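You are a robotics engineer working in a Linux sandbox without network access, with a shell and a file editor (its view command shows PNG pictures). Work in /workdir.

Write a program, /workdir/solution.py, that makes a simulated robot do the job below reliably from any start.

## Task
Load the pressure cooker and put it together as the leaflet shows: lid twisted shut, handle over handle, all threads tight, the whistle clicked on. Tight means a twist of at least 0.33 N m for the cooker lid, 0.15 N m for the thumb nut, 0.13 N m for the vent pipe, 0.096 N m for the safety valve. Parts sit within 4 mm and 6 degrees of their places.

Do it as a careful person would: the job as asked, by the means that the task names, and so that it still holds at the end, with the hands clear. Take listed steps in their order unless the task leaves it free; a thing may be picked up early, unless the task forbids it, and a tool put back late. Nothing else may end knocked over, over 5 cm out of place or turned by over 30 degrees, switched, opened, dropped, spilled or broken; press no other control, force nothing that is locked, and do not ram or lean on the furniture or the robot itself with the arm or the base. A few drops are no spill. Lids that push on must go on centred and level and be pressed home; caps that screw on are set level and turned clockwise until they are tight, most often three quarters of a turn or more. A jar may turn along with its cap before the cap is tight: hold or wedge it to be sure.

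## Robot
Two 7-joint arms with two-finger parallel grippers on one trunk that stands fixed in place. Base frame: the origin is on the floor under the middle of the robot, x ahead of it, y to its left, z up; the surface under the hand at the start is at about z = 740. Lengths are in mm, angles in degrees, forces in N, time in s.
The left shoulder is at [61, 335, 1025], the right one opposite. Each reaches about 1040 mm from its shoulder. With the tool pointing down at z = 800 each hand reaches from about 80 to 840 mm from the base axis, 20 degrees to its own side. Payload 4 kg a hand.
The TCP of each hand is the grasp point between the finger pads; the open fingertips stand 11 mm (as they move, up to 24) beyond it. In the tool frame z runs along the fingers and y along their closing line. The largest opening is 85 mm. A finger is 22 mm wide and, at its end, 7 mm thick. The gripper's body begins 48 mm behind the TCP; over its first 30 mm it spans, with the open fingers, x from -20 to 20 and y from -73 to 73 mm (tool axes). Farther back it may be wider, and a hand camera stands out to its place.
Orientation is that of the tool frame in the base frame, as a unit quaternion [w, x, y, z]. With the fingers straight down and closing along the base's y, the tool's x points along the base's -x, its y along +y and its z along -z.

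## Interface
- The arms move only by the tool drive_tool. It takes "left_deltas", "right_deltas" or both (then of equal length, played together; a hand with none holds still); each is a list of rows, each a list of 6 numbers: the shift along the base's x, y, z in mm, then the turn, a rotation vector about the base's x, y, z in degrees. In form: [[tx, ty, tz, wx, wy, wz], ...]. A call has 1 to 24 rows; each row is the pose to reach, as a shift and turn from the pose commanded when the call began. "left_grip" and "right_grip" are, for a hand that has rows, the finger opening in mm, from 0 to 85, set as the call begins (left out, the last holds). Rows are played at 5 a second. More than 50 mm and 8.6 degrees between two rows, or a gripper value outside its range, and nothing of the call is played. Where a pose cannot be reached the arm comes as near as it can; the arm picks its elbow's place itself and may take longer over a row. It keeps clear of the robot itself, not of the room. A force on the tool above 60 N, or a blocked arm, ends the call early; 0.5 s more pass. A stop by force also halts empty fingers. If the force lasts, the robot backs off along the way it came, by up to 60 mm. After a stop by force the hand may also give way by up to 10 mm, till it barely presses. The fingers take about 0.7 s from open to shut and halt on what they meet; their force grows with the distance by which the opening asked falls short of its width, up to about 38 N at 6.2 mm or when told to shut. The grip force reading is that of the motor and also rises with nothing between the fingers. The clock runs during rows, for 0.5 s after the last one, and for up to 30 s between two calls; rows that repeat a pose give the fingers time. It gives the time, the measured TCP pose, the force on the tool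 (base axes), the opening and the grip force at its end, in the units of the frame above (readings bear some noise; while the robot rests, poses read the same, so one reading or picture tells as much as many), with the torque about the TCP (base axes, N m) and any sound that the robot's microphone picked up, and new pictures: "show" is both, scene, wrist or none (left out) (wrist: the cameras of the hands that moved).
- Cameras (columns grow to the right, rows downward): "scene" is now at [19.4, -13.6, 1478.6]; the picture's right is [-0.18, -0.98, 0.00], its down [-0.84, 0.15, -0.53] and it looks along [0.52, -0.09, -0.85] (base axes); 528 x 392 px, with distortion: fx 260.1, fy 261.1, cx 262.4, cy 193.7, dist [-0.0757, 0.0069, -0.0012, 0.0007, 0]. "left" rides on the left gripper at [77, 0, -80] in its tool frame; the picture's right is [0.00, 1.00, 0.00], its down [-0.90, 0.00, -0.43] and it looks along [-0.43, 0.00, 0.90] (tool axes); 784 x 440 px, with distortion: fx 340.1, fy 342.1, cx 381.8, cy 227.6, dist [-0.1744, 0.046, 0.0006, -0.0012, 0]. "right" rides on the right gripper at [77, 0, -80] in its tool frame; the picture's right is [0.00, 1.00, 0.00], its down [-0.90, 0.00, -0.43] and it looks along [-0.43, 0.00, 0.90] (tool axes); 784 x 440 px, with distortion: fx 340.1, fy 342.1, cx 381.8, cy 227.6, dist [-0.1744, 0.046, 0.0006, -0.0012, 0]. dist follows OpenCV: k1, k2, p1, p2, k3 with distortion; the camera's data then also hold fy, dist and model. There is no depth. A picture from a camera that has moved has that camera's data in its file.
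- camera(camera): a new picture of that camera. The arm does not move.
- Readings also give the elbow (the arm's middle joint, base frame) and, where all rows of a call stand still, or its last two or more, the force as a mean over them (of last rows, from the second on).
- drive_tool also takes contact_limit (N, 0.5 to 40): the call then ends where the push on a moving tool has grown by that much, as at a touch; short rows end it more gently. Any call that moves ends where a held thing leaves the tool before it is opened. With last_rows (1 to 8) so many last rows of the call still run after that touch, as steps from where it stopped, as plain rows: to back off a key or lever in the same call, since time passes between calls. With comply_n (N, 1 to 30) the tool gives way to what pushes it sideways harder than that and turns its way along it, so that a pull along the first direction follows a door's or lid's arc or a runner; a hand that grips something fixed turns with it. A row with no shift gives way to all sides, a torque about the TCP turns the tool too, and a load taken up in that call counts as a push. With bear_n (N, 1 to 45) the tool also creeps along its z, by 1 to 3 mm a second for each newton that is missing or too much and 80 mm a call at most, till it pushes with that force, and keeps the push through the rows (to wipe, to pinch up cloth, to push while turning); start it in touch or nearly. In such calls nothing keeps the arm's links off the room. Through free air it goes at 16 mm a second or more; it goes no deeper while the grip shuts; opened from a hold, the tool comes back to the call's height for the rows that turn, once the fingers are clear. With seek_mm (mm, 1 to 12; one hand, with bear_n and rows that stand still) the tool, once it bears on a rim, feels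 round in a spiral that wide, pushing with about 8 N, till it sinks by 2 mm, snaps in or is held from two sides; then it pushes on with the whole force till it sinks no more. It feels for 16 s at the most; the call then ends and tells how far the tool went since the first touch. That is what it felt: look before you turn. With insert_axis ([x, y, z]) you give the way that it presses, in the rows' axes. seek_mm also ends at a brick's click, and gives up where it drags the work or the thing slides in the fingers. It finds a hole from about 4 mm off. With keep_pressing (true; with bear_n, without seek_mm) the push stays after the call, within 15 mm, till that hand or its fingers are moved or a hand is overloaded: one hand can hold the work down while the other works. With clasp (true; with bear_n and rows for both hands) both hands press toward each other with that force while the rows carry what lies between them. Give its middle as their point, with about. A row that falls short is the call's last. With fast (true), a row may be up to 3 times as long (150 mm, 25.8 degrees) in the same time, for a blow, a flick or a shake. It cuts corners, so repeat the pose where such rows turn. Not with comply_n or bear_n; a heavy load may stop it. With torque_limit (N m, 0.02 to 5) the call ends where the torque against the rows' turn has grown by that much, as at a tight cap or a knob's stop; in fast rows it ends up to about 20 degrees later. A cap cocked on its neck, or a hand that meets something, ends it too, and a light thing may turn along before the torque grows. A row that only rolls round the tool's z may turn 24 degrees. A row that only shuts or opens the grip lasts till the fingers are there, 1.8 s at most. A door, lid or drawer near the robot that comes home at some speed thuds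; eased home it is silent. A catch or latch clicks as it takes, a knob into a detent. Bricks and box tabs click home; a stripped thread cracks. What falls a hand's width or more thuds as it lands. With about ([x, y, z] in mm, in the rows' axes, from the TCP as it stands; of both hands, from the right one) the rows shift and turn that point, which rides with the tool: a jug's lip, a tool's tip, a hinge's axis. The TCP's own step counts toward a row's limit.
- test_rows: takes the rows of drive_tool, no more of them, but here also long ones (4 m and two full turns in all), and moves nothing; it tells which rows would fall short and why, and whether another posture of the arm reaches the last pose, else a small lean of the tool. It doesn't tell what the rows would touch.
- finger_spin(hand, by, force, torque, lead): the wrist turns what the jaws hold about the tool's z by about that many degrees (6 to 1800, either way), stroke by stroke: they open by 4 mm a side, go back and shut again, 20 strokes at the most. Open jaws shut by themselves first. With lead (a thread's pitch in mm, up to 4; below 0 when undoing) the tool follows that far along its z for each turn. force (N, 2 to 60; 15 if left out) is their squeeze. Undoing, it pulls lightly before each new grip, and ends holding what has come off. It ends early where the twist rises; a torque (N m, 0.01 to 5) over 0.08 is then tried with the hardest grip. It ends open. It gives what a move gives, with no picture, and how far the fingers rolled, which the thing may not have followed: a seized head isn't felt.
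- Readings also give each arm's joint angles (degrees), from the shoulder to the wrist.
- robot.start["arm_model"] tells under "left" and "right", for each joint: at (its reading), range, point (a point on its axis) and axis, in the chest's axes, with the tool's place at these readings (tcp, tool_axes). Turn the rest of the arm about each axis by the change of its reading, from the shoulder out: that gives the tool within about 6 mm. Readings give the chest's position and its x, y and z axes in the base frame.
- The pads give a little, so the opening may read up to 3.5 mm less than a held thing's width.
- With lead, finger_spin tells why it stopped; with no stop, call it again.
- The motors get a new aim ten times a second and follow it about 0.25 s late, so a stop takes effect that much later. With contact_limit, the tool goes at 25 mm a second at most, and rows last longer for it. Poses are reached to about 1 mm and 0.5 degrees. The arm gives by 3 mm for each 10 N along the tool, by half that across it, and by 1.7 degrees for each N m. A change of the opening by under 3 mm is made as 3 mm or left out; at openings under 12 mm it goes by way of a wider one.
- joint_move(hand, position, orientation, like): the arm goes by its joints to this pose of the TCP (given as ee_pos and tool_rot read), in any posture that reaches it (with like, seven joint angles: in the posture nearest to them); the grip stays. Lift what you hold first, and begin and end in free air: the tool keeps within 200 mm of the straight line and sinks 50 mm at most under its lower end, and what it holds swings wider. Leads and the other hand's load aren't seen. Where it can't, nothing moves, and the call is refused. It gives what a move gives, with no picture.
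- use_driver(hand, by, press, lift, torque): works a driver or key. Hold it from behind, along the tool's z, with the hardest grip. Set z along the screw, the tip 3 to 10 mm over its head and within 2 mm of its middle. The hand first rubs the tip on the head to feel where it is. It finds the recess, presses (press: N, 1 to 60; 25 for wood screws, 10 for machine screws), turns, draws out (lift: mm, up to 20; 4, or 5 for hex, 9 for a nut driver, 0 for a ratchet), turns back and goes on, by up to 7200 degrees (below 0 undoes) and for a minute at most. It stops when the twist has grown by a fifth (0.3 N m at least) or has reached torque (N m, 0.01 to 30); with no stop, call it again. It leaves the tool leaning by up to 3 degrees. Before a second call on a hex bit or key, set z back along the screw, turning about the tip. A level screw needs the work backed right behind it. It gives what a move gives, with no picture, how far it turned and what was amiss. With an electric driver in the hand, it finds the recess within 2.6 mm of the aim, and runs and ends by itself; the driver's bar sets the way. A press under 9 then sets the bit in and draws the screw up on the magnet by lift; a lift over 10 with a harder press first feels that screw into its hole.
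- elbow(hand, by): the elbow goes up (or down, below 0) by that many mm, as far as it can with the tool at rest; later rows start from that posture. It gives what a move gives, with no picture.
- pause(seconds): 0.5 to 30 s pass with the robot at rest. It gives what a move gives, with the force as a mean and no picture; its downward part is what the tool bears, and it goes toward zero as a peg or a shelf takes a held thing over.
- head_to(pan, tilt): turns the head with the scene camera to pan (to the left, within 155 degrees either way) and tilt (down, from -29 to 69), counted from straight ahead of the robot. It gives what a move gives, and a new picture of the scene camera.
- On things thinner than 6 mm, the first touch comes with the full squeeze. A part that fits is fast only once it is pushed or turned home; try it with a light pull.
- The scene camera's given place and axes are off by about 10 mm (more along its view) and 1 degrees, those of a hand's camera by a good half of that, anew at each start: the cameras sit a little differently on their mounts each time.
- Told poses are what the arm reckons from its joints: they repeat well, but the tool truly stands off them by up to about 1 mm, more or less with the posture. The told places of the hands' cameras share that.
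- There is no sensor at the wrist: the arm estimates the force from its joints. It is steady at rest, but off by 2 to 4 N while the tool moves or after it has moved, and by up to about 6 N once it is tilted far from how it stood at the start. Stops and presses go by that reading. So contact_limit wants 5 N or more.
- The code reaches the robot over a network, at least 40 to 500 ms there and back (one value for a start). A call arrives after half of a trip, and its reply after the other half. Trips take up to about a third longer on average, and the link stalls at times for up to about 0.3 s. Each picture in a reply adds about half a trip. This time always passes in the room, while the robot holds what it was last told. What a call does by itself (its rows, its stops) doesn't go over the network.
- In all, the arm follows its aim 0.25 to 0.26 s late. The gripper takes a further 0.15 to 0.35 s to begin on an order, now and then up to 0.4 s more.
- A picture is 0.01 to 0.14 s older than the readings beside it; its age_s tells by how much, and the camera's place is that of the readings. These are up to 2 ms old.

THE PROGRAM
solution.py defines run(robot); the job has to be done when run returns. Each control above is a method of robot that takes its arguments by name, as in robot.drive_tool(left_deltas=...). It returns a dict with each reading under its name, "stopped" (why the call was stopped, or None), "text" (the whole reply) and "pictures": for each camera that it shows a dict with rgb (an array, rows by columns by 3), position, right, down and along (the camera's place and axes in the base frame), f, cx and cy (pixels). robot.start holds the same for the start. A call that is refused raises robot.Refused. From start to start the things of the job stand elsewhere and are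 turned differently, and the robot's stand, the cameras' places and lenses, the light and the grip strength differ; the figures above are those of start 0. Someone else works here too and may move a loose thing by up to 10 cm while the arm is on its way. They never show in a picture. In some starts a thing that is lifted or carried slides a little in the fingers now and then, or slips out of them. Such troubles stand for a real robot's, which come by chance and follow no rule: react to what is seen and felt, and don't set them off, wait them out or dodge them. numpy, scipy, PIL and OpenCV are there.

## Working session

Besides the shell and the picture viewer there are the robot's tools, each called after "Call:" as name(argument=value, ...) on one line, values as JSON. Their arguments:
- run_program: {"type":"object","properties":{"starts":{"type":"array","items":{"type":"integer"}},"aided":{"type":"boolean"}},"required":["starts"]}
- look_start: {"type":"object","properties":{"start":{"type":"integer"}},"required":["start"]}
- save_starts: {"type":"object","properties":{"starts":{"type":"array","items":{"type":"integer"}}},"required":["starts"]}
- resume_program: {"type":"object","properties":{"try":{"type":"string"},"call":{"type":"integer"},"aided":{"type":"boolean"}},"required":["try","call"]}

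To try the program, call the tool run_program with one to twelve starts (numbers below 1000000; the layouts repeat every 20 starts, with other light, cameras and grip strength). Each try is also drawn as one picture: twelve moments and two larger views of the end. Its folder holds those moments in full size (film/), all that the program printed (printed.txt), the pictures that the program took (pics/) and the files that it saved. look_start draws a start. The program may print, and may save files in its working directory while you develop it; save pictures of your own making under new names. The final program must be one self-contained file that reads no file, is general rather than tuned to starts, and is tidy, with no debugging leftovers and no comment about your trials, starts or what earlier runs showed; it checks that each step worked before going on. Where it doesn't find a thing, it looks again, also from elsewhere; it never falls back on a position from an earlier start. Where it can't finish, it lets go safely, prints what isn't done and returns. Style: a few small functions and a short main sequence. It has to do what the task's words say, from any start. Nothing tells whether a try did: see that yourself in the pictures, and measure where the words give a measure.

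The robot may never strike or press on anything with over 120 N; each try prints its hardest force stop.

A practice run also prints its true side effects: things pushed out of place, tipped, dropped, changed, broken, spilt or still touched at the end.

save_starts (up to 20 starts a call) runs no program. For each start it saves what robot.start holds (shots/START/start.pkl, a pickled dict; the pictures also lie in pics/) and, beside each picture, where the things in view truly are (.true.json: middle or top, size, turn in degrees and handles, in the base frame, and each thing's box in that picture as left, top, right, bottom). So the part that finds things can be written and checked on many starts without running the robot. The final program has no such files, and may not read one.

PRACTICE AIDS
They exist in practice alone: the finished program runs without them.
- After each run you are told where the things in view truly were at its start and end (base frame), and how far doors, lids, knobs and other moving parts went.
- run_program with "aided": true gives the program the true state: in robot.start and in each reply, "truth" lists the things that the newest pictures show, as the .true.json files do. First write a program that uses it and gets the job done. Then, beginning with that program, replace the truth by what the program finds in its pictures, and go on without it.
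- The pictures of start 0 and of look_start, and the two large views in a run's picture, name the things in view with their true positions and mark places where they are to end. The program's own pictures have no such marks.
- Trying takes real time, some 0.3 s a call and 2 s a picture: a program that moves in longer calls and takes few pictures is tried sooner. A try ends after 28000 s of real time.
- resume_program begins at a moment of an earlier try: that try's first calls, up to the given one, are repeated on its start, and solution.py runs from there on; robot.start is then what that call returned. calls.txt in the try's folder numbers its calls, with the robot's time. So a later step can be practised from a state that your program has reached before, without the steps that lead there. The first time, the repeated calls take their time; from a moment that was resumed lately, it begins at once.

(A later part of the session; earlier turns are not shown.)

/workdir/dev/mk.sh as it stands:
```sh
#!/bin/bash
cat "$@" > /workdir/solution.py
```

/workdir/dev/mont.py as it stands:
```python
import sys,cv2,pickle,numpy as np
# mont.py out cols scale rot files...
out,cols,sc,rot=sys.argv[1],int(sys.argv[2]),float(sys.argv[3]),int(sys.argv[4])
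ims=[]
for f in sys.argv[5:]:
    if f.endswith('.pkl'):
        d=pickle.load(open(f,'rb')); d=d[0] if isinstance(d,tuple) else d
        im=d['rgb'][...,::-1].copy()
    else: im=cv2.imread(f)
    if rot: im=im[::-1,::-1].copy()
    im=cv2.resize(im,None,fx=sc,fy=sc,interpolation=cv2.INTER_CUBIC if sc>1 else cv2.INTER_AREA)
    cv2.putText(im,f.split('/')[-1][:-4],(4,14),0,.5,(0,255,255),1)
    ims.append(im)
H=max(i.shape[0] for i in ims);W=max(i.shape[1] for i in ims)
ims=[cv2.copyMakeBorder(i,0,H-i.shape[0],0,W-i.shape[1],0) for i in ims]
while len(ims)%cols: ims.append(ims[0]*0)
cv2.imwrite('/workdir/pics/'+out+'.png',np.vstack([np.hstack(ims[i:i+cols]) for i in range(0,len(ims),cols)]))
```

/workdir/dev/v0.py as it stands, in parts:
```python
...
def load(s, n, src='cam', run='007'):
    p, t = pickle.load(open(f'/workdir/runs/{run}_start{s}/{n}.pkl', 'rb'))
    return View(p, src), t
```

View /workdir/start0/pics/000_scene.png

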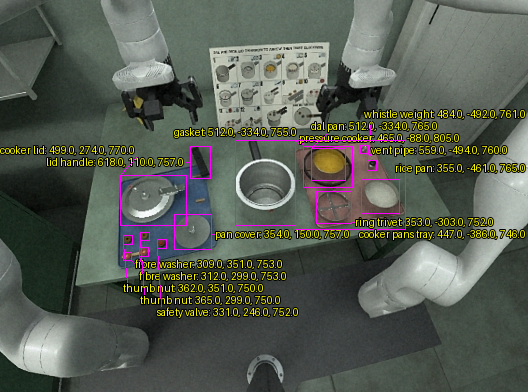

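```bash
cd /workdir; python3 -c "
import pickle
s=pickle.load(open('shots/0/start.pkl','rb'))
print([k for k in s])
import json,glob
print(glob.glob('shots/0/*')+glob.glob('shots/0/pics/*'))
for t in json.load(open(glob.glob('shots/0/pics/*scene*.true.json')[0]))  if isinstance(json.load(open(glob.glob('shots/0/pics/*scene*.true.json')[0])),list) else [json.load(open(glob.glob('shots/0/pics/*scene*.true.json')[0]))]: print(t)
print(s['arm_model'])
"; ls pics runs runs/002_start0; cat dev/e5.py
```

```text
['stopped', 'text', 'clock', 'left_ee_pos', 'left_tool_rot', 'left_contact_force', 'left_torque', 'left_gripper_width', 'left_grasp_force', 'left_joint angles', 'left_elbow', 'right_ee_pos', 'right_tool_rot', 'right_contact_force', 'right_torque', 'right_gripper_width', 'right_grasp_force', 'right_joint angles', 'right_elbow', 'chest position', 'chest axes', 'head pan, tilt', 'pictures', 'arm_model']
['shots/0/start.pkl', 'shots/0/pics', 'shots/0/pics/000_scene.png', 'shots/0/pics/000_left.json', 'shots/0/pics/000_left.png', 'shots/0/pics/000_scene.json', 'shots/0/pics/000_scene.true.json', 'shots/0/pics/000_right.true.json', 'shots/0/pics/000_right.png', 'shots/0/pics/000_left.true.json', 'shots/0/pics/000_right.json']
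{'time_s': 0.0, 'things': [{'name': 'pressure cooker', 'centre': [465.0, -88.0, 805.0], 'size': [175.0, 282.0, 130.0], 'yaw': -88.0, 'tilt': 0, 'foot_top_z': [740.0, 870.0], 'box': [235, 140, 295, 225]}, {'name': 'ring trivet', 'centre': [353.0, -303.0, 752.0], 'size': [111.0, 111.0, 17.0], 'yaw': -91.0, 'tilt': 0, 'foot_top_z': [744.0, 761.0], 'box': [316, 191, 351, 223]}, {'name': 'dal pan', 'centre': [512.0, -334.0, 765.0], 'size': [111.0, 111.0, 43.0], 'yaw': -91.0, 'tilt': 0, 'foot_top_z': [744.0, 787.0], 'box': [311, 148, 345, 180]}, {'name': 'rice pan', 'centre': [355.0, -461.0, 765.0], 'size': [111.0, 111.0, 43.0], 'yaw': -91.0, 'tilt': 0, 'foot_top_z': [744.0, 787.0], 'box': [361, 179, 399, 213]}, {'name': 'pan cover', 'centre': [354.0, 150.0, 757.0], 'size': [112.0, 112.0, 26.0], 'yaw': -86.0, 'tilt': 0, 'foot_top_z': [744.0, 770.0], 'box': [174, 214, 211, 249]}, {'name': 'gasket', 'centre': [512.0, -334.0, 755.0], 'size': [174.0, 174.0, 7.0], 'yaw': -91.0, 'tilt': 0, 'foot_top_z': [752.0, 759.0], 'box': [303, 146, 352, 187]}, {'name': 'lid handle', 'centre': [618.0, 110.0, 757.0], 'size': [28.0, 152.0, 13.0], 'yaw': 104.0, 'tilt': 8, 'foot_top_z': [740.0, 775.0], 'box': [190, 146, 210, 178]}, {'name': 'fibre washer', 'centre': [309.0, 351.0, 753.0], 'size': [25.0, 25.0, 3.0], 'yaw': -86.0, 'tilt': 0, 'foot_top_z': [752.0, 755.0], 'box': [123, 252, 131, 260]}, {'name': 'fibre washer', 'centre': [312.0, 299.0, 753.0], 'size': [25.0, 25.0, 3.0], 'yaw': -86.0, 'tilt': 0, 'foot_top_z': [752.0, 755.0], 'box': [139, 247, 148, 256]}, {'name': 'cooker lid', 'centre': [499.0, 274.0, 770.0], 'size': [184.0, 220.0, 53.0], 'yaw': -176.0, 'tilt': 0, 'foot_top_z': [744.0, 797.0], 'box': [120, 175, 186, 225]}, {'name': 'thumb nut', 'centre': [362.0, 351.0, 750.0], 'size': [25.0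, 25.0, 13.0], 'yaw': -86.0, 'tilt': 0, 'foot_top_z': [744.0, 757.0], 'box': [123, 235, 132, 244]}, {'name': 'thumb nut', 'centre': [365.0, 299.0, 750.0], 'size': [25.0, 25.0, 13.0], 'yaw': -86.0, 'tilt': 0, 'foot_top_z': [744.0, 757.0], 'box': [140, 232, 149, 240]}, {'name': 'vent pipe', 'centre': [559.0, -494.0, 760.0], 'size': [20.0, 23.0, 33.0], 'yaw': -91.0, 'tilt': 0, 'foot_top_z': [744.0, 777.0], 'box': [360, 145, 367, 153]}, {'name': 'safety valve', 'centre': [331.0, 246.0, 752.0], 'size': [20.0, 23.0, 17.0], 'yaw': -86.0, 'tilt': 0, 'foot_top_z': [744.0, 761.0], 'box': [157, 239, 166, 248]}, {'name': 'whistle weight', 'centre': [484.0, -492.0, 761.0], 'size': [27.0, 27.0, 34.0], 'yaw': -91.0, 'tilt': 0, 'foot_top_z': [744.0, 778.0], 'box': [367, 160, 376, 170]}, {'name': 'cooker pans tray', 'centre': [447.0, -386.0, 746.0], 'size': [300.0, 320.0, 12.0], 'yaw': -91.0, 'tilt': 0, 'foot_top_z': [740.0, 752.0], 'box': [295, 140, 405, 229]}]}
{'left': {'at': [13.73, 20.39, -24.69, 72.68, 8.36, 88.65, 142.69], 'range': [[-175.0, 175.0], [-126.0, 126.0], [-175.0, 175.0], [2.0, 145.0], [-175.0, 175.0], [-117.0, 117.0], [-175.0, 175.0]], 'point': [[60.0, 330.0, -128.4], [61.3, 335.2, 0.0], [134.0, 324.0, 197.2], [201.4, 301.6, 395.3], [363.5, 170.4, 391.4], [447.7, 106.2, 388.9], [447.6, 106.0, 221.5]], 'axis': [[0.0, 0.0, -1.0], [0.2374, 0.9714, 0.0], [0.3385, -0.0827, 0.9373], [0.5961, 0.7896, -0.1455], [0.7958, -0.6051, -0.0232], [0.6052, 0.7961, -0.0002], [0.0001, -0.0003, -1.0]], 'slides': [False, False, False, False, False, False, False], 'tcp': [447.6, 106.0, 79.4], 'tool_axes': [[-1.0, -0.0011, -0.0001], [-0.0011, 1.0, -0.0003], [0.0001, -0.0003, -1.0]]}, 'right': {'at': [-44.2, 32.17, -79.07, 91.18, 31.82, 83.12, 142.95], 'range': [[-175.0, 175.0], [-126.0, 126.0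], [-175.0, 175.0], [2.0, 145.0], [-175.0, 175.0], [-117.0, 117.0], [-175.0, 175.0]], 'point': [[60.0, -330.0, -128.4], [56.3, -333.9, 0.0], [132.1, -416.5, 178.1], [209.5, -490.0, 359.5], [371.5, -360.5, 338.2], [455.2, -296.8, 325.6], [455.4, -296.7, 158.2]], 'axis': [[0.0, 0.0, 1.0], [0.6971, 0.717, 0.0], [-0.3817, 0.3712, -0.8465], [-0.4638, 0.7153, 0.5228], [-0.7915, -0.5996, 0.1183], [-0.604, 0.797, -0.001], [-0.0018, -0.0001, 1.0]], 'slides': [False, False, False, False, False, False, False], 'tcp': [455.7, -296.7, 16.1], 'tool_axes': [[-1.0, -0.0019, -0.0018], [-0.0019, 1.0, 0.0001], [0.0018, 0.0001, -1.0]]}}
pics:
a.png
b.png
c.png
d.png
left.png
right.png
scenes0.png
scenes1.png

runs:
002_start0
003_start0
004_start0
005_start0
006_start0
007_start0
007_start12
007_start18
007_start19
007_start6
007_start7

runs/002_start0:
all.pkl
calls.txt
cover.pkl
cover_t.pkl
dal.pkl
dal_t.pkl
film
film.png
handle.pkl
handle_t.pkl
l00.pkl
l01.pkl
l02.pkl
l10.pkl
l11.pkl
l12.pkl
l20.pkl
l21.pkl
l22.pkl
lid.pkl
lid_t.pkl
pics
pot.pkl
pot_t.pkl
printed.txt
rice.pkl
rice_t.pkl
small.pkl
small_t.pkl
solution.py
trivet.pkl
trivet_t.pkl
vent.pkl
vent_t.pkl

def run(robot):
    b = Bot(robot)
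    b.go('left', [400, 250, 1100], down(-30))
    b.go('right', [400, -300, 1000], down(-90))
    t = b.truth('ring trivet', cam='right')[0]; c = np.array(t['centre'])
    R = down(t['yaw'])
    g = c - 18 * R[:, 0]
    b.go('right', [g[0], g[1], 785], R, grip=22)
    b.by('right', [0, 0, -25], step=3, contact_limit=5); b.st('right', 'tray')
    b.by('right', [0, 0, .7])
    b.shot('right', 'trivet_at')
    b.grip('right', 0); b.st('right', 'gripped')
    b.by('right', [0, 0, 200], step=20, hold=4); b.st('right', 'lifted')
    b.truth('ring trivet', cam='right')
    b.go('right', [400, -100, 1100], down(0), step=30, hold=3); b.st('right', 'carried')
    b.shot('right', 'held')
    b.look('left', [370, -100, 1150], 230, -90, 90, 's0')
    b.look('left', [400, -100, 1080], 170, -90, 100, 's1')
    b.look('left', [400, -100, 1080], 300, -90, 90)
    b.go('right', None, down(-90))
    b.look('left', [400, -100, 1150], 260, -90, 90, 's2')
    b.go('left', [400, 250, 1100], down(-30))
    P, a = b.pot()
    b.go('right', P + [0, -18, 60], down(-90))
    P, a = b.pot('right')
    b.go('right', P + [0, -18, 0], down(-90))
    b.go('right', P + [0, -18, -110], step=6, contact_limit=6); b.st('right', 'in pot')
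    b.shot('right', 'inpot')
    b.truth('ring trivet', 'pressure cooker', cam='right')
    b.by('right', [0, 0, 20])
    b.go('right', P + [0, -18, -70], down(-90, -8))
    b.go('right', P + [0, -18, -110], step=4, contact_limit=6); b.st('right', 'in pot')
    b.truth('ring trivet', 'pressure cooker', cam='right')
    b.grip('right', 18)
    b.truth('ring trivet', 'pressure cooker', cam='right')
    b.by('right', [0, 0, 200])
    b.shot('right', 'after')
```

```bash
cd /workdir/dev; python3 mont.py a 2 1 1 ../runs/002_start0/l0{0,1,2}.pkl ../runs/002_start0/l1{0,1,2}.pkl; python3 mont.py b 2 1 1 ../runs/002_start0/l2{0,1,2}.pkl ../runs/002_start0/{lid_t,small_t,vent_t}.pkl
```

```text
(no output)
```

View /workdir/pics/a.png

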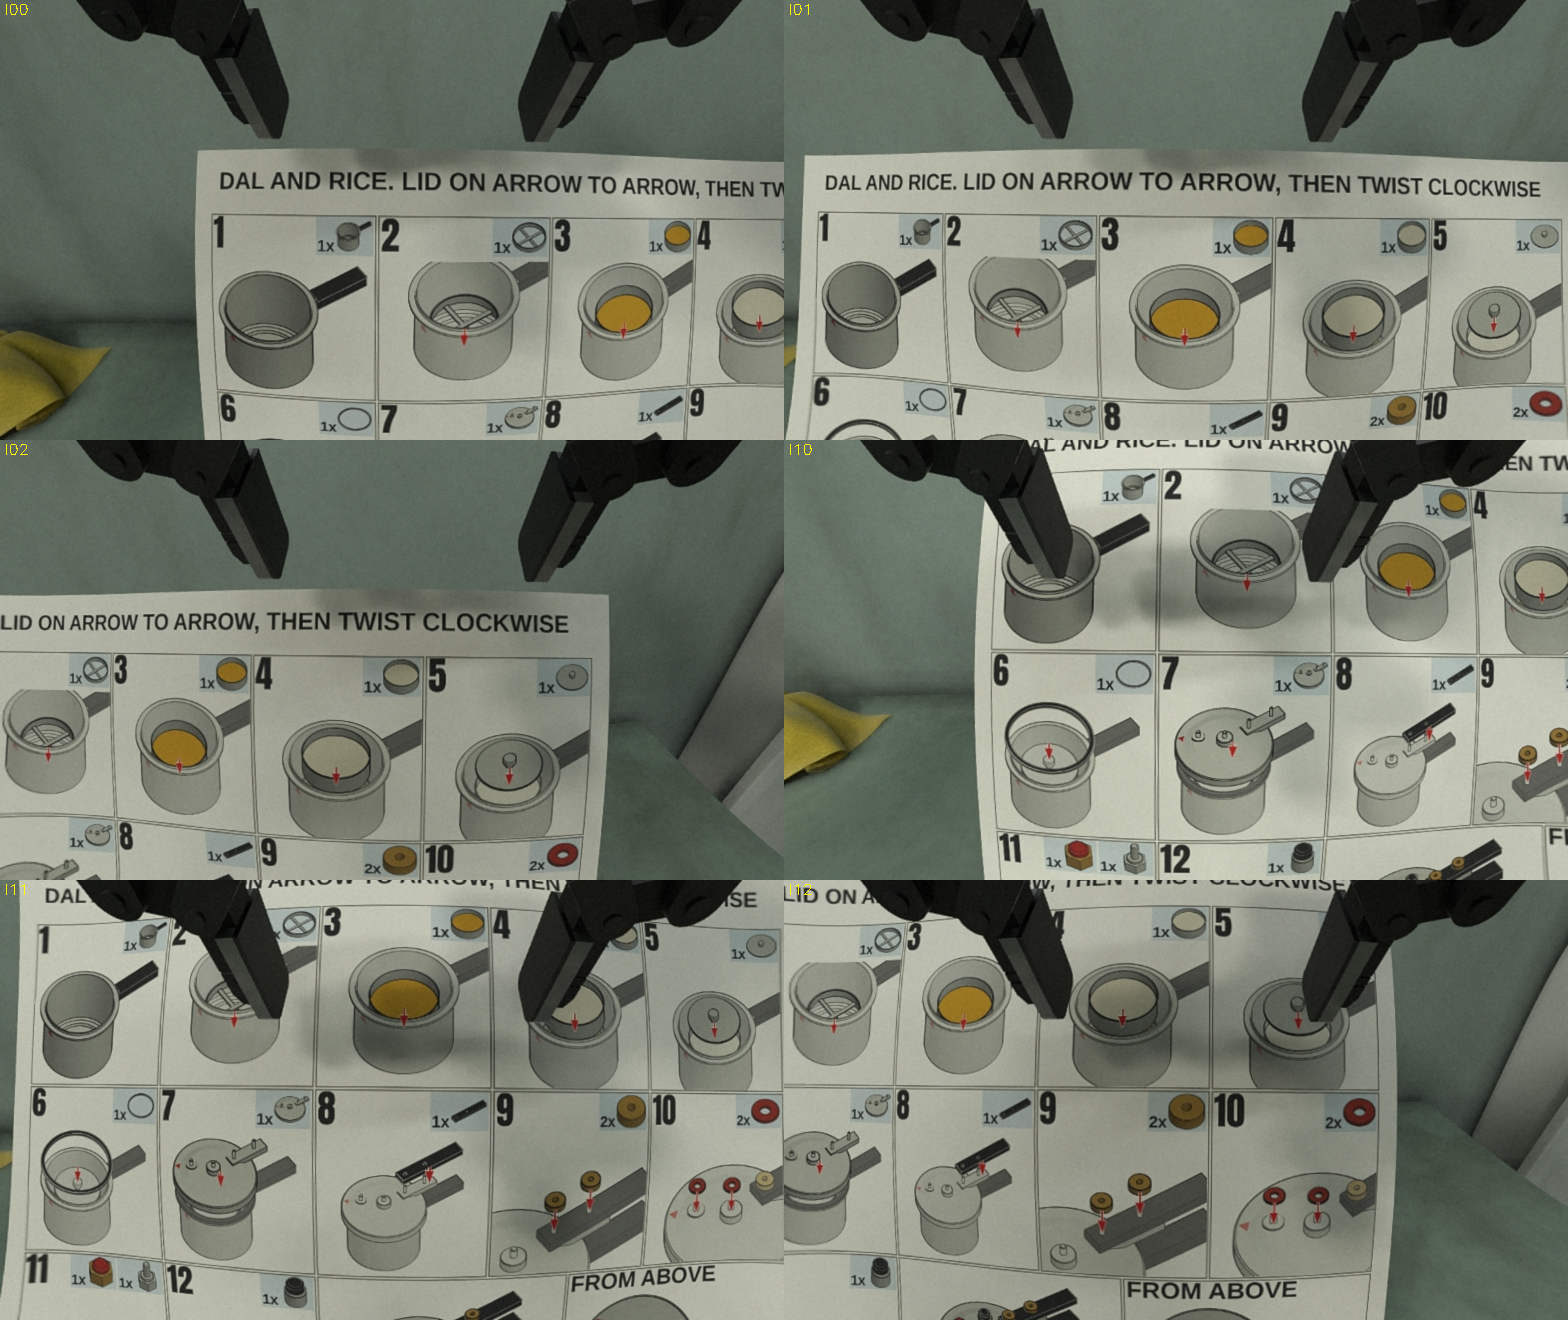

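View /workdir/pics/b.png

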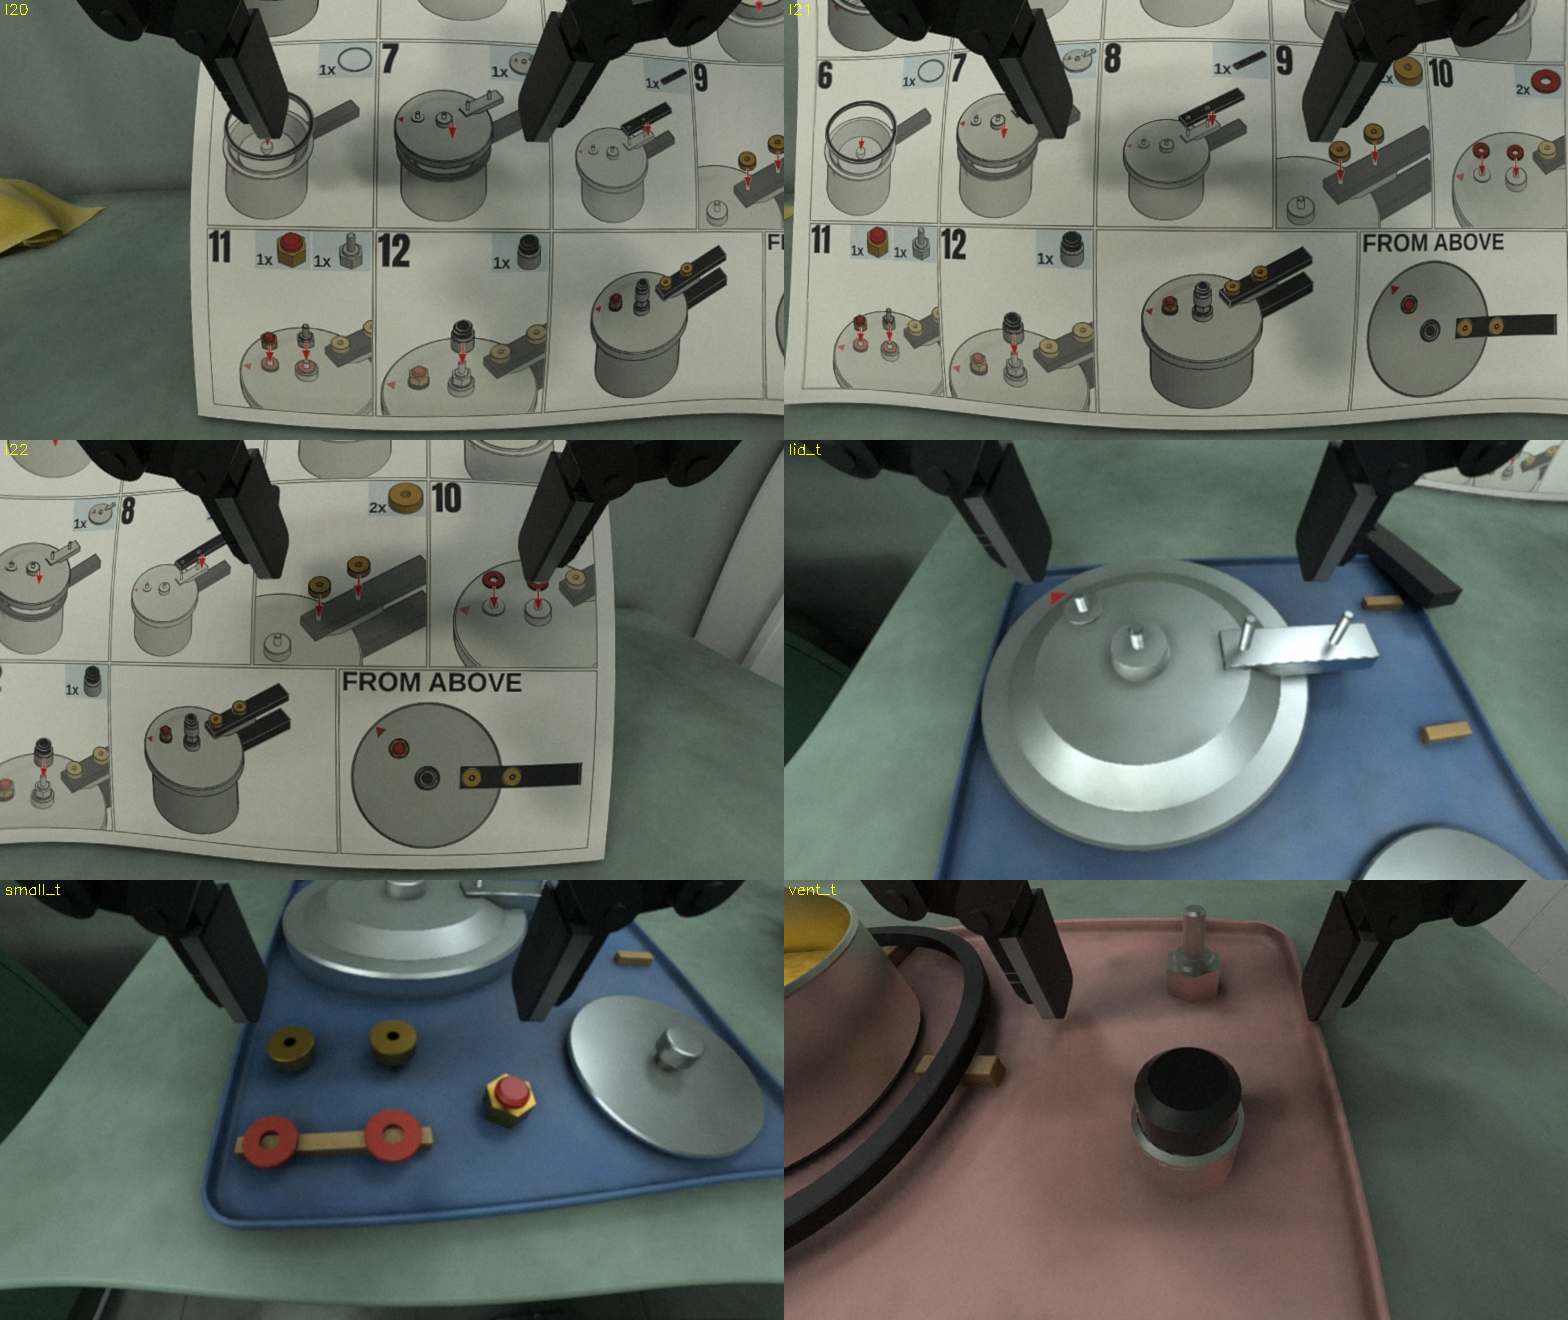

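```bash
cd /workdir/dev; cat > arm0.py <<'EOF'
import numpy as np, cv2, pickle
from scipy.spatial.transform import Rotation
np.set_printoptions(precision=1, suppress=True, linewidth=200)

UP = np.array([0., 0., 1.])
DOWN = np.diag([-1., 1., -1.])

def turn(*degrees):
    return Rotation.from_rotvec(degrees, degrees=True).as_matrix()
def rotvec(R):
    return Rotation.from_matrix(R).as_rotvec(degrees=True)
def heading(v):
    return np.degrees(np.arctan2(v[1], v[0]))
def toward(angle):
    return turn(0, 0, angle)[:, 0]
def wrap(angle, period=360):
    return (angle + period / 2) % period - period / 2
def at_height(p, z):
    return np.array([p[0], p[1], z], float)
def down(yaw, pitch=0., roll=0.):
    return turn(0, 0, yaw) @ turn(0, -pitch, 0) @ turn(roll, 0, 0) @ DOWN
def split(R):
    axis = np.cross(-UP, R[:, 2])
    lean = axis / (np.linalg.norm(axis) + 1e-12) * np.degrees(np.arccos(np.clip(-R[2, 2], -1, 1)))
    return lean, heading(-turn(*lean).T @ R[:, 0])

class Arm:
    def __init__(self, robot, name):
        self.robot, self.name = robot, name
        self.side = 1 if name == 'left' else -1
        self.shoulder = np.array([61., 335. * self.side, 1025.])
        self.read(robot.start)
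        self.aim = self.p, self.R
    def read(self, reply):
        get = lambda key: np.array(reply[f'{self.name}_{key}'], float)
        self.reply, self.p, self.force, self.torque = reply, get('ee_pos'), get('contact_force'), get('torque')
        self.R = Rotation.from_quat(np.roll(get('tool_rot'), -1)).as_matrix()
        self.width, self.joints = float(get('gripper_width')), get('joint angles')
        return reply
    def wrist(self, p, yaw):
        return (yaw - heading(p - self.shoulder)) % 360
    def drive(self, poses, grip=None, **options):
        p0, R0 = self.aim
        options[self.name + '_deltas'] = [np.r_[p - p0, rotvec(R @ R0.T)].tolist() for p, R in poses]
        if grip is not None:
            options[self.name + '_grip'] = float(grip)
        reply = self.read(self.robot.drive_tool(**options))
        cut = bool(reply['stopped']) or 'short by' in reply['text'] or 'commanded pose' in reply['text'] or 'bear_n' in options
        self.aim = (self.p, self.R) if cut else poses[-1]
        return not cut
    def move(self, p=None, R=None, grip=None, step=45., swing=8., hold=0, **options):
        p0, R0 = self.aim
        p, R = p0 if p is None else np.array(p, float), R0 if R is None else R
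        (lean0, yaw0), (lean1, yaw1) = split(R0), split(R)
        spin = wrap(yaw1 - yaw0)
        if abs(spin) > 15:
            spin += 360 * round((self.wrist(p, yaw1) - self.wrist(p0, yaw0) - spin) / 360)
        n = int(max(1, np.ceil(np.linalg.norm(p - p0) / step), np.ceil(np.hypot(spin, np.linalg.norm(lean1 - lean0)) / swing)))
        path = [(p0 + t * (p - p0), turn(*(lean0 + t * (lean1 - lean0))) @ down(yaw0 + t * spin)) for t in np.arange(1, n + 1) / n]
        path += path[-1:] * hold
        return all(self.drive(path[i:i + 20], grip, **options) for i in range(0, len(path), 20))
    def shift(self, d, **options):
        return self.move(self.aim[0] + d, **options)
    def grip(self, width):
        self.move(grip=width)
        return self.width
    def home(self):
        p, R = [430., 330. * self.side, 1080.], down(90 * self.side)
        if self.joints[6] < 0:
            like = [0, 12, 0, 85, 0, 85, 90] if self.side > 0 else [-35, 16, -47, 84, 11, 86, 78]
            self.read(self.robot.joint_move(hand=self.name, position=p, orientation=np.roll(Rotation.from_matrix(R).as_quat(), 1).tolist(), like=like))
            self.aim = self.p, self.R
        self.move(p, R)
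EOF
cat > dbg.py <<'EOF'

STD = ('clock', 'left_', 'right_', 'chest', 'head', 'left joints', 'right joints')
class Spy:
    def __init__(s, robot):
        s._r, s.start, s.Refused, s.n = robot, robot.start, robot.Refused, 0
        s.log = open('log.txt', 'w'); s.last = robot.start
    def __getattr__(s, name):
        def f(**kw):
            r = getattr(s._r, name)(**kw); s.n += 1
            if 'left_ee_pos' in r: s.last = r
            s.log.write(f'#{s.n} {name} { {k: (np.round(v[-1], 1).tolist(), len(v)) if "deltas" in k else v for k, v in kw.items()} }\n{r["text"]}\n'); s.log.flush()
            extra = [l for l in r['text'].split('\n') if l and not l.startswith(STD)]
            if extra and name != 'camera': print(f'  #{s.n} {name}:', ' | '.join(extra).replace('the commanded pose now lies on the row\'s line, as far along as the tool got', 'ONLINE').replace('the force on the tool changed by as much as was asked', 'TOUCH').replace('the commanded pose is now the measured one', 'SYNC'))
            return r
        return f
def st(a, tag=''):
    print(f'#{a.robot.n} {tag}', a.name[0], 'p', a.p, 'yaw %.1f' % split(a.R)[1], 'F', a.force, 'T', [float(x) for x in a.torque], 'w', a.width, 'j7', a.joints[6])
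def truth(robot, name, cam='scene', save=None, every=False):
    r = robot.camera(camera=cam)
    if save: pickle.dump((r['pictures'][cam], r['truth']), open(save + '.pkl', 'wb'))
    out = []
    for t in r['truth']:
        if t['name'] in name.split(','):
            print('   TRUE', t['name'], t['centre'], t['yaw'], t['tilt'], t['foot_top_z']); out.append(t)
    return out if every else (np.array(out[0]['centre']), out[0]['yaw']) if out else None
def pot(robot, cam='scene'):
    c, yaw = truth(robot, 'pressure cooker', cam)
    return at_height(c - 53.5 * toward(yaw + 90), 870), yaw + 90
def shot(a, name):
    r = a.robot.camera(camera=a.name); pic = r['pictures'][a.name]
    pic['tcp'] = (a.p, a.R); pic['width'] = a.width
    pickle.dump((pic, r.get('truth')), open(name + '.pkl', 'wb'))
def peek(a, target, dist, yaw, tilt, name):
    R = down(yaw, tilt - 25.5)
    c = np.array(target, float) - dist * (R @ [-0.43, 0, 0.903])
    a.move(c - R @ [77, 0, -80], R); shot(a, name)
EOF
cat > m1.py <<'EOF'

def trivet(robot, L, R):
    c, yaw = truth(robot, 'ring trivet')
    yaw = -90 + wrap(yaw + 90, 180)
    T = down(yaw)
    g = c + 18 * T[:, 0]
    R.move(at_height(g, 900), T, grip=22)
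    R.move(at_height(g, 780))
    R.shift(-20 * UP, step=3, contact_limit=5); st(R, 'tray')
    R.shift(.7 * UP); R.grip(0); st(R, 'gripped')
    z0 = R.p[2]
    R.move(at_height(g, 950), step=25)
    P, a = pot(robot)
    off = np.array([0, 0, 0.]) + T.T @ (at_height(c, 744) - at_height(g, z0))
    T = down(-90)
    R.move(at_height(P, 900) - T @ off, T)
    P, a = pot(robot, 'right')
    R.move(at_height(P, 770) - T @ off, T)
    R.shift(-30 * UP, step=3, contact_limit=5); st(R, 'in pot')
    truth(robot, 'ring trivet', 'right')
    R.grip(16); R.shift(170 * UP)
    truth(robot, 'ring trivet,pressure cooker', 'right', 'trivet_in')

def pan(robot, L, R, name, z, tilt):
    R.move([430, -330, 1000], down(-90))
    c, _ = truth(robot, name, 'right')
    T = down(-90)
    g = at_height(c - 54.3 * T[:, 1], 798)
    R.move(at_height(g, 850), T, grip=20)
    R.move(g, step=20); R.grip(0); st(R, 'gripped')
    off = T.T @ (at_height(c, 744) - g)
    R.move(at_height(g, 960), step=25)
    P, a = pot(robot)
    R.move(at_height(P, 905) - T @ off, T, step=30)
    P, a = pot(robot, 'right')
    truth(robot, name, 'right', name[:3] + '_held')
    R.move(at_height(P, z + 60) - T @ off, T, step=20)
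    far = at_height(P, z) + 52 * T[:, 1]
    T2 = turn(*(tilt * np.cross(UP, T[:, 1]))) @ T
    p = far - T2 @ (off + [0, 52, 0])
    R.move(p + 15 * UP, T2, step=10, swing=3); st(R, 'tilted')
    R.shift(-25 * UP, step=3, contact_limit=5); st(R, 'touch')
    truth(robot, name + ',pressure cooker', 'right', name[:3] + '_down')
    R.grip(13); st(R, 'opened')
    truth(robot, name + ',pressure cooker', 'right', name[:3] + '_rel')
    R.shift(-30 * R.R[:, 2], step=15)
    R.move(at_height(P, 960), T)
    truth(robot, name + ',pressure cooker,ring trivet', 'right', name[:3] + '_in')

def cover(robot, L, R):
    R.home()
    c, _ = truth(robot, 'pan cover')
    T = down(90)
    L.move(at_height(c, 880), T, grip=40)
    c, _ = truth(robot, 'pan cover', 'left')
    g = at_height(c, 744 + 13 + 23)
    L.move(g, step=25); L.grip(0); st(L, 'gripped')
    L.move(at_height(g, 950), step=25)
    P, a = pot(robot)
    L.move(at_height(P, 950))
    P, a = pot(robot, 'left')
    truth(robot, 'pan cover', 'left', 'cover_held')
    L.move(at_height(P, 890))
    L.shift(-30 * UP, step=3, contact_limit=5); st(L, 'touch')
    L.grip(32); L.shift(80 * UP)
    truth(robot, 'pan cover,pressure cooker', 'left', 'cover_in')
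    L.home()

def gasket(robot, L, R):
    c, yaw = truth(robot, 'gasket')
    T = down(-90)
    g = at_height(c - 82.6 * T[:, 1], 772)
    R.move(at_height(g, 850), T, grip=24)
    shot(R, 'gasket_above')
    R.move(g, step=20, contact_limit=6); shot(R, 'gasket_at'); R.grip(0); st(R, 'gripped')
    off = T.T @ (at_height(c, 752) - g)
    R.move(at_height(g, 930), step=25)
    P, a = pot(robot)
    R.move(at_height(P, 905) - T @ off, T, step=30, hold=3)
    truth(robot, 'gasket', 'right', 'gasket_held')
    peek(L, at_height(P, 890), 260, 90, 80, 'gasket_side')
    R.move(at_height(P, 885) - T @ off, T)
    R.shift(-30 * UP, step=3, contact_limit=5); st(R, 'touch')
    shot(L, 'gasket_side2')
    truth(robot, 'gasket', 'right', 'gasket_down')
    R.grip(18); R.shift(80 * UP)
    shot(L, 'gasket_side3')
    truth(robot, 'gasket,pressure cooker', 'right', 'gasket_in')
    R.home(); L.home()

def run(robot):
    robot = Spy(robot)
    L, R = Arm(robot, 'left'), Arm(robot, 'right')
    L.home(); R.home()
    trivet(robot, L, R)
    pan(robot, L, R, 'dal pan', 760, 12)
    pan(robot, L, R, 'rice pan', 800, 3)
    cover(robot, L, R)
    gasket(robot, L, R)
EOF
./mk.sh arm0.py dbg.py m1.py
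```

```text
(no output)
```

Call:
run_program(starts=[0], aided=true)

```text
start 0: the program ran to its end; ended at 145 s after 96 calls; force stops 0; side effects: none; picture: runs/008_start0/film.png
truly, at the start (base frame, mm): pressure cooker middle [465.0, -88.0, 805.0], turned -88.0 degrees; ring trivet middle [353.0, -303.0, 752.0], turned -91.0 degrees; dal pan middle [512.0, -334.0, 765.0], turned -91.0 degrees; rice pan middle [355.0, -461.0, 765.0], turned -91.0 degrees; pan cover middle [354.0, 150.0, 757.0], turned -86.0 degrees; gasket middle [512.0, -334.0, 755.0], turned -91.0 degrees; lid handle middle [618.0, 110.0, 757.0], turned 104.0 degrees; fibre washer middle [309.0, 351.0, 753.0], turned -86.0 degrees; fibre washer middle [312.0, 299.0, 753.0], turned -86.0 degrees; cooker lid middle [499.0, 274.0, 770.0], turned -176.0 degrees; thumb nut middle [362.0, 351.0, 750.0], turned -86.0 degrees; thumb nut middle [365.0, 299.0, 750.0], turned -86.0 degrees; vent pipe middle [559.0, -494.0, 760.0], turned -91.0 degrees; safety valve middle [331.0, 246.0, 752.0], turned -86.0 degrees; whistle weight middle [484.0, -492.0, 761.0], turned -91.0 degrees; cooker pans tray middle [447.0, -386.0, 746.0], turned -91.0 degrees
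truly, at the end (base frame, mm): pressure cooker middle [666.0, 12.0, 807.0], turned 165.0 degrees; ring trivet middle [352.0, -303.0, 752.0], turned -91.0 degrees; rice pan middle [679.0, 60.0, 813.0], turned -92.0 degrees; pan cover middle [680.0, 56.0, 842.0], turned -86.0 degrees; gasket middle [678.0, 63.0, 877.0], turned -91.0 degrees; lid handle middle [661.0, 163.0, 754.0], turned 80.0 degrees; fibre washer middle [309.0, 351.0, 753.0], turned -86.0 degrees; fibre washer middle [312.0, 299.0, 753.0], turned -86.0 degrees; cooker lid middle [499.0, 274.0, 770.0], turned -176.0 degrees; thumb nut middle [362.0, 351.0, 750.0], turned -86.0 degrees; thumb nut middle [365.0, 299.0, 750.0], turned -86.0 degrees; vent pipe middle [559.0, -494.0, 760.0], turned -91.0 degrees; safety valve middle [331.0, 246.0, 752.0], turned -86.0 degrees; whistle weight middle [484.0, -492.0, 761.0], turned -91.0 degrees; cooker pans tray middle [447.0, -386.0, 746.0], turned -91.0 degrees; cooker lid tray middle [441.0, 238.0, 746.0], turned -86.0 degrees
 [724.0, 890.0]
   TRUE rice pan [678.0, 59.0, 823.0] -91.0 3 [798.0, 848.0]
#53 opened r p [626.6  58.7 860.2] yaw -89.8 F [-0.5 -0.3  1.9] T [0.03, -0.15, 0.08] w 12.8 j7 49.4
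   TRUE pressure cooker [662.0, 7.0, 807.0] 164.0 7 [725.0, 889.0]
   TRUE rice pan [676.0, 56.0, 817.0] -93.0 13 [779.0, 854.0]
  #56 drive_tool: right hand out of reach, approached as far as the arm can: row 1 (row 1: joint 4 at its end (1 is at the shoulder); short by 17.0 mm and 0.0 degrees)
   TRUE pressure cooker [663.0, 7.0, 807.0] 164.0 7 [724.0, 890.0]
   TRUE ring trivet [352.0, -303.0, 752.0] -91.0 0 [744.0, 761.0]
   TRUE rice pan [677.0, 56.0, 816.0] -93.0 13 [779.0, 853.0]
   TRUE pan cover [354.0, 150.0, 757.0] -86.0 0 [744.0, 770.0]
   TRUE pan cover [354.0, 150.0, 757.0] -86.0 0 [744.0, 770.0]
#63 gripped l p [353.9 149.9 780.3] yaw 90.2 F [-0.5  0.9  0.4] T [-0.22, 0.05, 0.09] w 22.0 j7 45.5
   TRUE pressure cooker [663.0, 7.0, 807.0] 164.0 7 [724.0, 890.0]
   TRUE pressure cooker [663.0, 7.0, 807.0] 164.0 7 [724.0, 890.0]
   TRUE pan cover [678.0, 59.0, 927.0] -86.0 0 [914.0, 940.0]
  #70 drive_tool: stopped in row 6 (left hand): TOUCH; ONLINE
#70 touch l p [678.   57.9 879.8] yaw 89.8 F [-1.   0.4 -1.4] T [-0.13, -0.19, -0.02] w 22.0 j7 62.9
   TRUE pressure cooker [666.0, 12.0, 807.0] 165.0 4 [733.0, 882.0]
   TRUE pan cover [680.0, 56.0, 842.0] -86.0 6 [822.0, 862.0]
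   TRUE gasket [512.0, -334.0, 755.0] -91.0 0 [752.0, 759.0]
  #78 drive_tool: stopped in row 4 (right hand): TOUCH; ONLINE
#80 gripped r p [ 429.8 -333.5  776.5] yaw -90.0 F [ 1.3 -0.8  3.7] T [0.06, 0.1, -0.15] w 8.8 j7 69.6
   TRUE pressure cooker [666.0, 12.0, 807.0] 165.0 4 [733.0, 882.0]
   TRUE gasket [678.0, 63.0, 903.0] -91.0 0 [899.0, 907.0]
  #85 drive_tool: left hand out of reach, approached as far as the arm can: row 5 (row 5: the arm would meet the other arm; short by 42.0 mm and 5.0 degrees)
  #87 drive_tool: right hand out of reach, approached as far as the arm can: row 1 (row 1: the arm would meet the other arm; short by 15.0 mm and 0.0 degrees)
  #88 drive_tool: right hand out of reach, approached as far as the arm can: row 2 (row 2: the arm would meet the other arm; short by 6.0 mm and 0.0 degrees)
#88 touch r p [597.1  63.7 919.3] yaw -90.0 F [-0.1 -0.7  1.8] T [0.11, -0.17, 0.02] w 8.8 j7 47.1
   TRUE gasket [679.0, 63.0, 898.0] -91.0 0 [894.0, 902.0]
   TRUE pressure cooker [666.0, 12.0, 807.0] 165.0 4 [733.0, 882.0]
   TRUE gasket [678.0, 63.0, 877.0] -91.0 2 [871.0, 883.0]
```

```bash
cd /workdir; head -50 runs/008_start0/printed.txt
```

```text
   TRUE ring trivet [353.0, -303.0, 752.0] -91.0 0 [744.0, 761.0]
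  #6 drive_tool: stopped in row 6 (right hand): TOUCH; ONLINE
#6 tray r p [ 352.5 -285.2  768.3] yaw -91.0 F [-0.4 -2.2  2.1] T [0.29, -0.16, -0.05] w 21.6 j7 32.5
#8 gripped r p [ 353.1 -285.1  771. ] yaw -91.0 F [-0.9 -0.6  8.5] T [0.04, 0.03, -0.09] w 0.0 j7 33.0
  #9 drive_tool: stopped in row 3 (right hand): the held thing left the tool; SYNC
   TRUE pressure cooker [465.0, -88.0, 805.0] -88.0 0 [740.0, 870.0]
   TRUE pressure cooker [490.0, -57.0, 807.0] -140.0 37 [655.0, 958.0]
#14 in pot r p [455.7   2.2 767.3] yaw -89.9 F [ 0.3 -0.8  0.9] T [0.24, 0.01, 0.05] w 0.0 j7 21.1
   TRUE ring trivet [352.0, -303.0, 752.0] -91.0 0 [744.0, 761.0]
   TRUE pressure cooker [668.0, 4.0, 808.0] 152.0 9 [718.0, 898.0]
   TRUE ring trivet [352.0, -303.0, 752.0] -91.0 0 [744.0, 761.0]
   TRUE dal pan [512.0, -334.0, 765.0] -91.0 0 [744.0, 787.0]
#23 gripped r p [ 457.9 -334.1  797.8] yaw -89.9 F [ 0.1 -1.2  1.4] T [0.12, -0.24, -0.1] w 4.3 j7 57.0
   TRUE pressure cooker [668.0, 4.0, 808.0] 152.0 9 [718.0, 898.0]
   TRUE pressure cooker [668.0, 4.0, 808.0] 152.0 9 [718.0, 898.0]
   TRUE dal pan [691.0, 51.0, 926.0] -91.0 0 [904.0, 948.0]
  #30 drive_tool: right hand out of reach, approached as far as the arm can: row 3 (row 3: joint 4 at its end (1 is at the shoulder); short by 8.0 mm and 4.0 degrees)
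#30 tilted r p [643.5  49.8 861.8] yaw -90.0 F [ 0.4 -0.5 -0.5] T [0.09, 0.07, -0.14] w 4.3 j7 57.0
  #31 drive_tool: stopped in row 4 (right hand): TOUCH; ONLINE
#31 touch r p [643.3  49.3 859.6] yaw -90.1 F [ 0.8 -0.3 -0.2] T [0.01, 0.17, 0.11] w 4.3 j7 55.1
   TRUE pressure cooker [668.0, 4.0, 808.0] 152.0 9 [718.0, 898.0]
   TRUE dal pan [693.0, 50.0, 822.0] -91.0 6 [794.0, 849.0]
#33 opened r p [643.2  50.  859.7] yaw -89.9 F [0.5 0.3 2. ] T [0.02, 0.05, 0.0] w 12.8 j7 55.7
   TRUE pressure cooker [666.0, 4.0, 808.0] 152.0 10 [717.0, 898.0]
   TRUE dal pan [686.0, 48.0, 779.0] -93.0 7 [751.0, 807.0]
  #35 drive_tool: right hand out of reach, approached as far as the arm can: row 2 (row 2: joint 4 at its end (1 is at the shoulder); short by 8.0 mm and 0.0 degrees)
  #36 drive_tool: right hand out of reach, approached as far as the arm can: row 1 (row 1: joint 4 at its end (1 is at the shoulder); short by 24.0 mm and 1.0 degrees)
   TRUE pressure cooker [668.0, 4.0, 808.0] 152.0 9 [718.0, 898.0]
   TRUE ring trivet [352.0, -303.0, 752.0] -91.0 0 [744.0, 761.0]
   TRUE dal pan [686.0, 49.0, 778.0] -92.0 7 [749.0, 807.0]
   TRUE rice pan [355.0, -461.0, 765.0] -91.0 0 [744.0, 787.0]
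#42 gripped r p [ 301.  -460.8  798.6] yaw -89.8 F [-0.4  0.2  2.7] T [0.15, -0.2, -0.08] w 4.3 j7 95.7
   TRUE pressure cooker [663.0, 7.0, 807.0] 164.0 7 [724.0, 890.0]
   TRUE pressure cooker [663.0, 7.0, 807.0] 164.0 7 [724.0, 890.0]
   TRUE rice pan [676.0, 59.0, 925.0] -90.0 1 [903.0, 947.0]
#50 tilted r p [626.1  58.4 874.9] yaw -90.0 F [-0.6  0.  -2.1] T [0.04, -0.03, -0.08] w 4.3 j7 49.7
  #51 drive_tool: stopped in row 8 (right hand): TOUCH; ONLINE
#51 touch r p [627.   58.3 859.3] yaw -90.0 F [-0.3 -0.5 -0.9] T [-0.01, 0.04, 0.05] w 4.3 j7 49.2
   TRUE pressure cooker [663.0, 7.0, 807.0] 164.0 7 [724.0, 890.0]
   TRUE rice pan [678.0, 59.0, 823.0] -91.0 3 [798.0, 848.0]
#53 opened r p [626.6  58.7 860.2] yaw -89.8 F [-0.5 -0.3  1.9] T [0.03, -0.15, 0.08] w 12.8 j7 49.4
   TRUE pressure cooker [662.0, 7.0, 807.0] 164.0 7 [725.0, 889.0]
   TRUE rice pan [676.0, 56.0, 817.0] -93.0 13 [779.0, 854.0]
  #56 drive_tool: right hand out of reach, approached as far as the arm can: row 1 (row 1: joint 4 at its end (1 is at the shoulder); short by 17.0 mm and 0.0 degrees)
   TRUE pressure cooker [663.0, 7.0, 807.0] 164.0 7 [724.0, 890.0]
   TRUE ring trivet [352.0, -303.0, 752.0] -91.0 0 [744.0, 761.0]
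   TRUE rice pan [677.0, 56.0, 816.0] -93.0 13 [779.0, 853.0]
   TRUE pan cover [354.0, 150.0, 757.0] -86.0 0 [744.0, 770.0]
   TRUE pan cover [354.0, 150.0, 757.0] -86.0 0 [744.0, 770.0]
#63 gripped l p [353.9 149.9 780.3] yaw 90.2 F [-0.5  0.9  0.4] T [-0.22, 0.05, 0.09] w 22.0 j7 45.5
```

View /workdir/runs/008_start0/film.png

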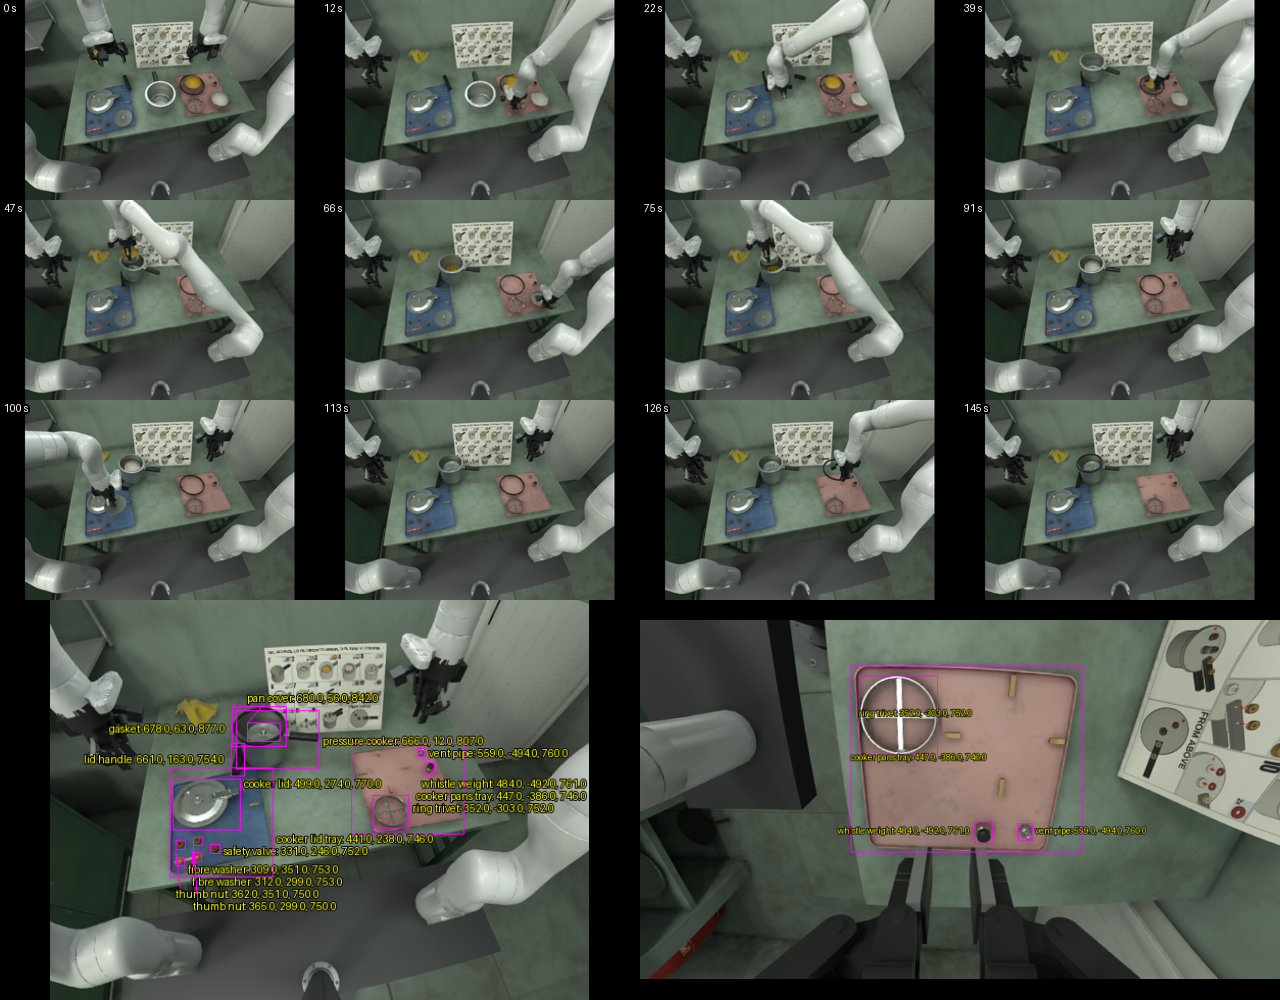

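```bash
cd /workdir/dev; ls ../runs/006_start0 ../runs/005_start0; python3 mont.py a 2 1 1 ../runs/006_start0/{trivet_at,held,s0,s1,s2,inpot}.pkl
```

```text
../runs/005_start0:
calls.txt
film
film.png
log.txt
pan0.pkl
pan1.pkl
panheld.pkl
pics
printed.txt
solution.py
triv0.pkl
triv1.pkl
trivet_at.pkl
trivheld.pkl

../runs/006_start0:
after.pkl
calls.txt
film
film.png
held.pkl
inpot.pkl
log.txt
pics
printed.txt
s0.pkl
s1.pkl
s2.pkl
solution.py
trivet_at.pkl
```

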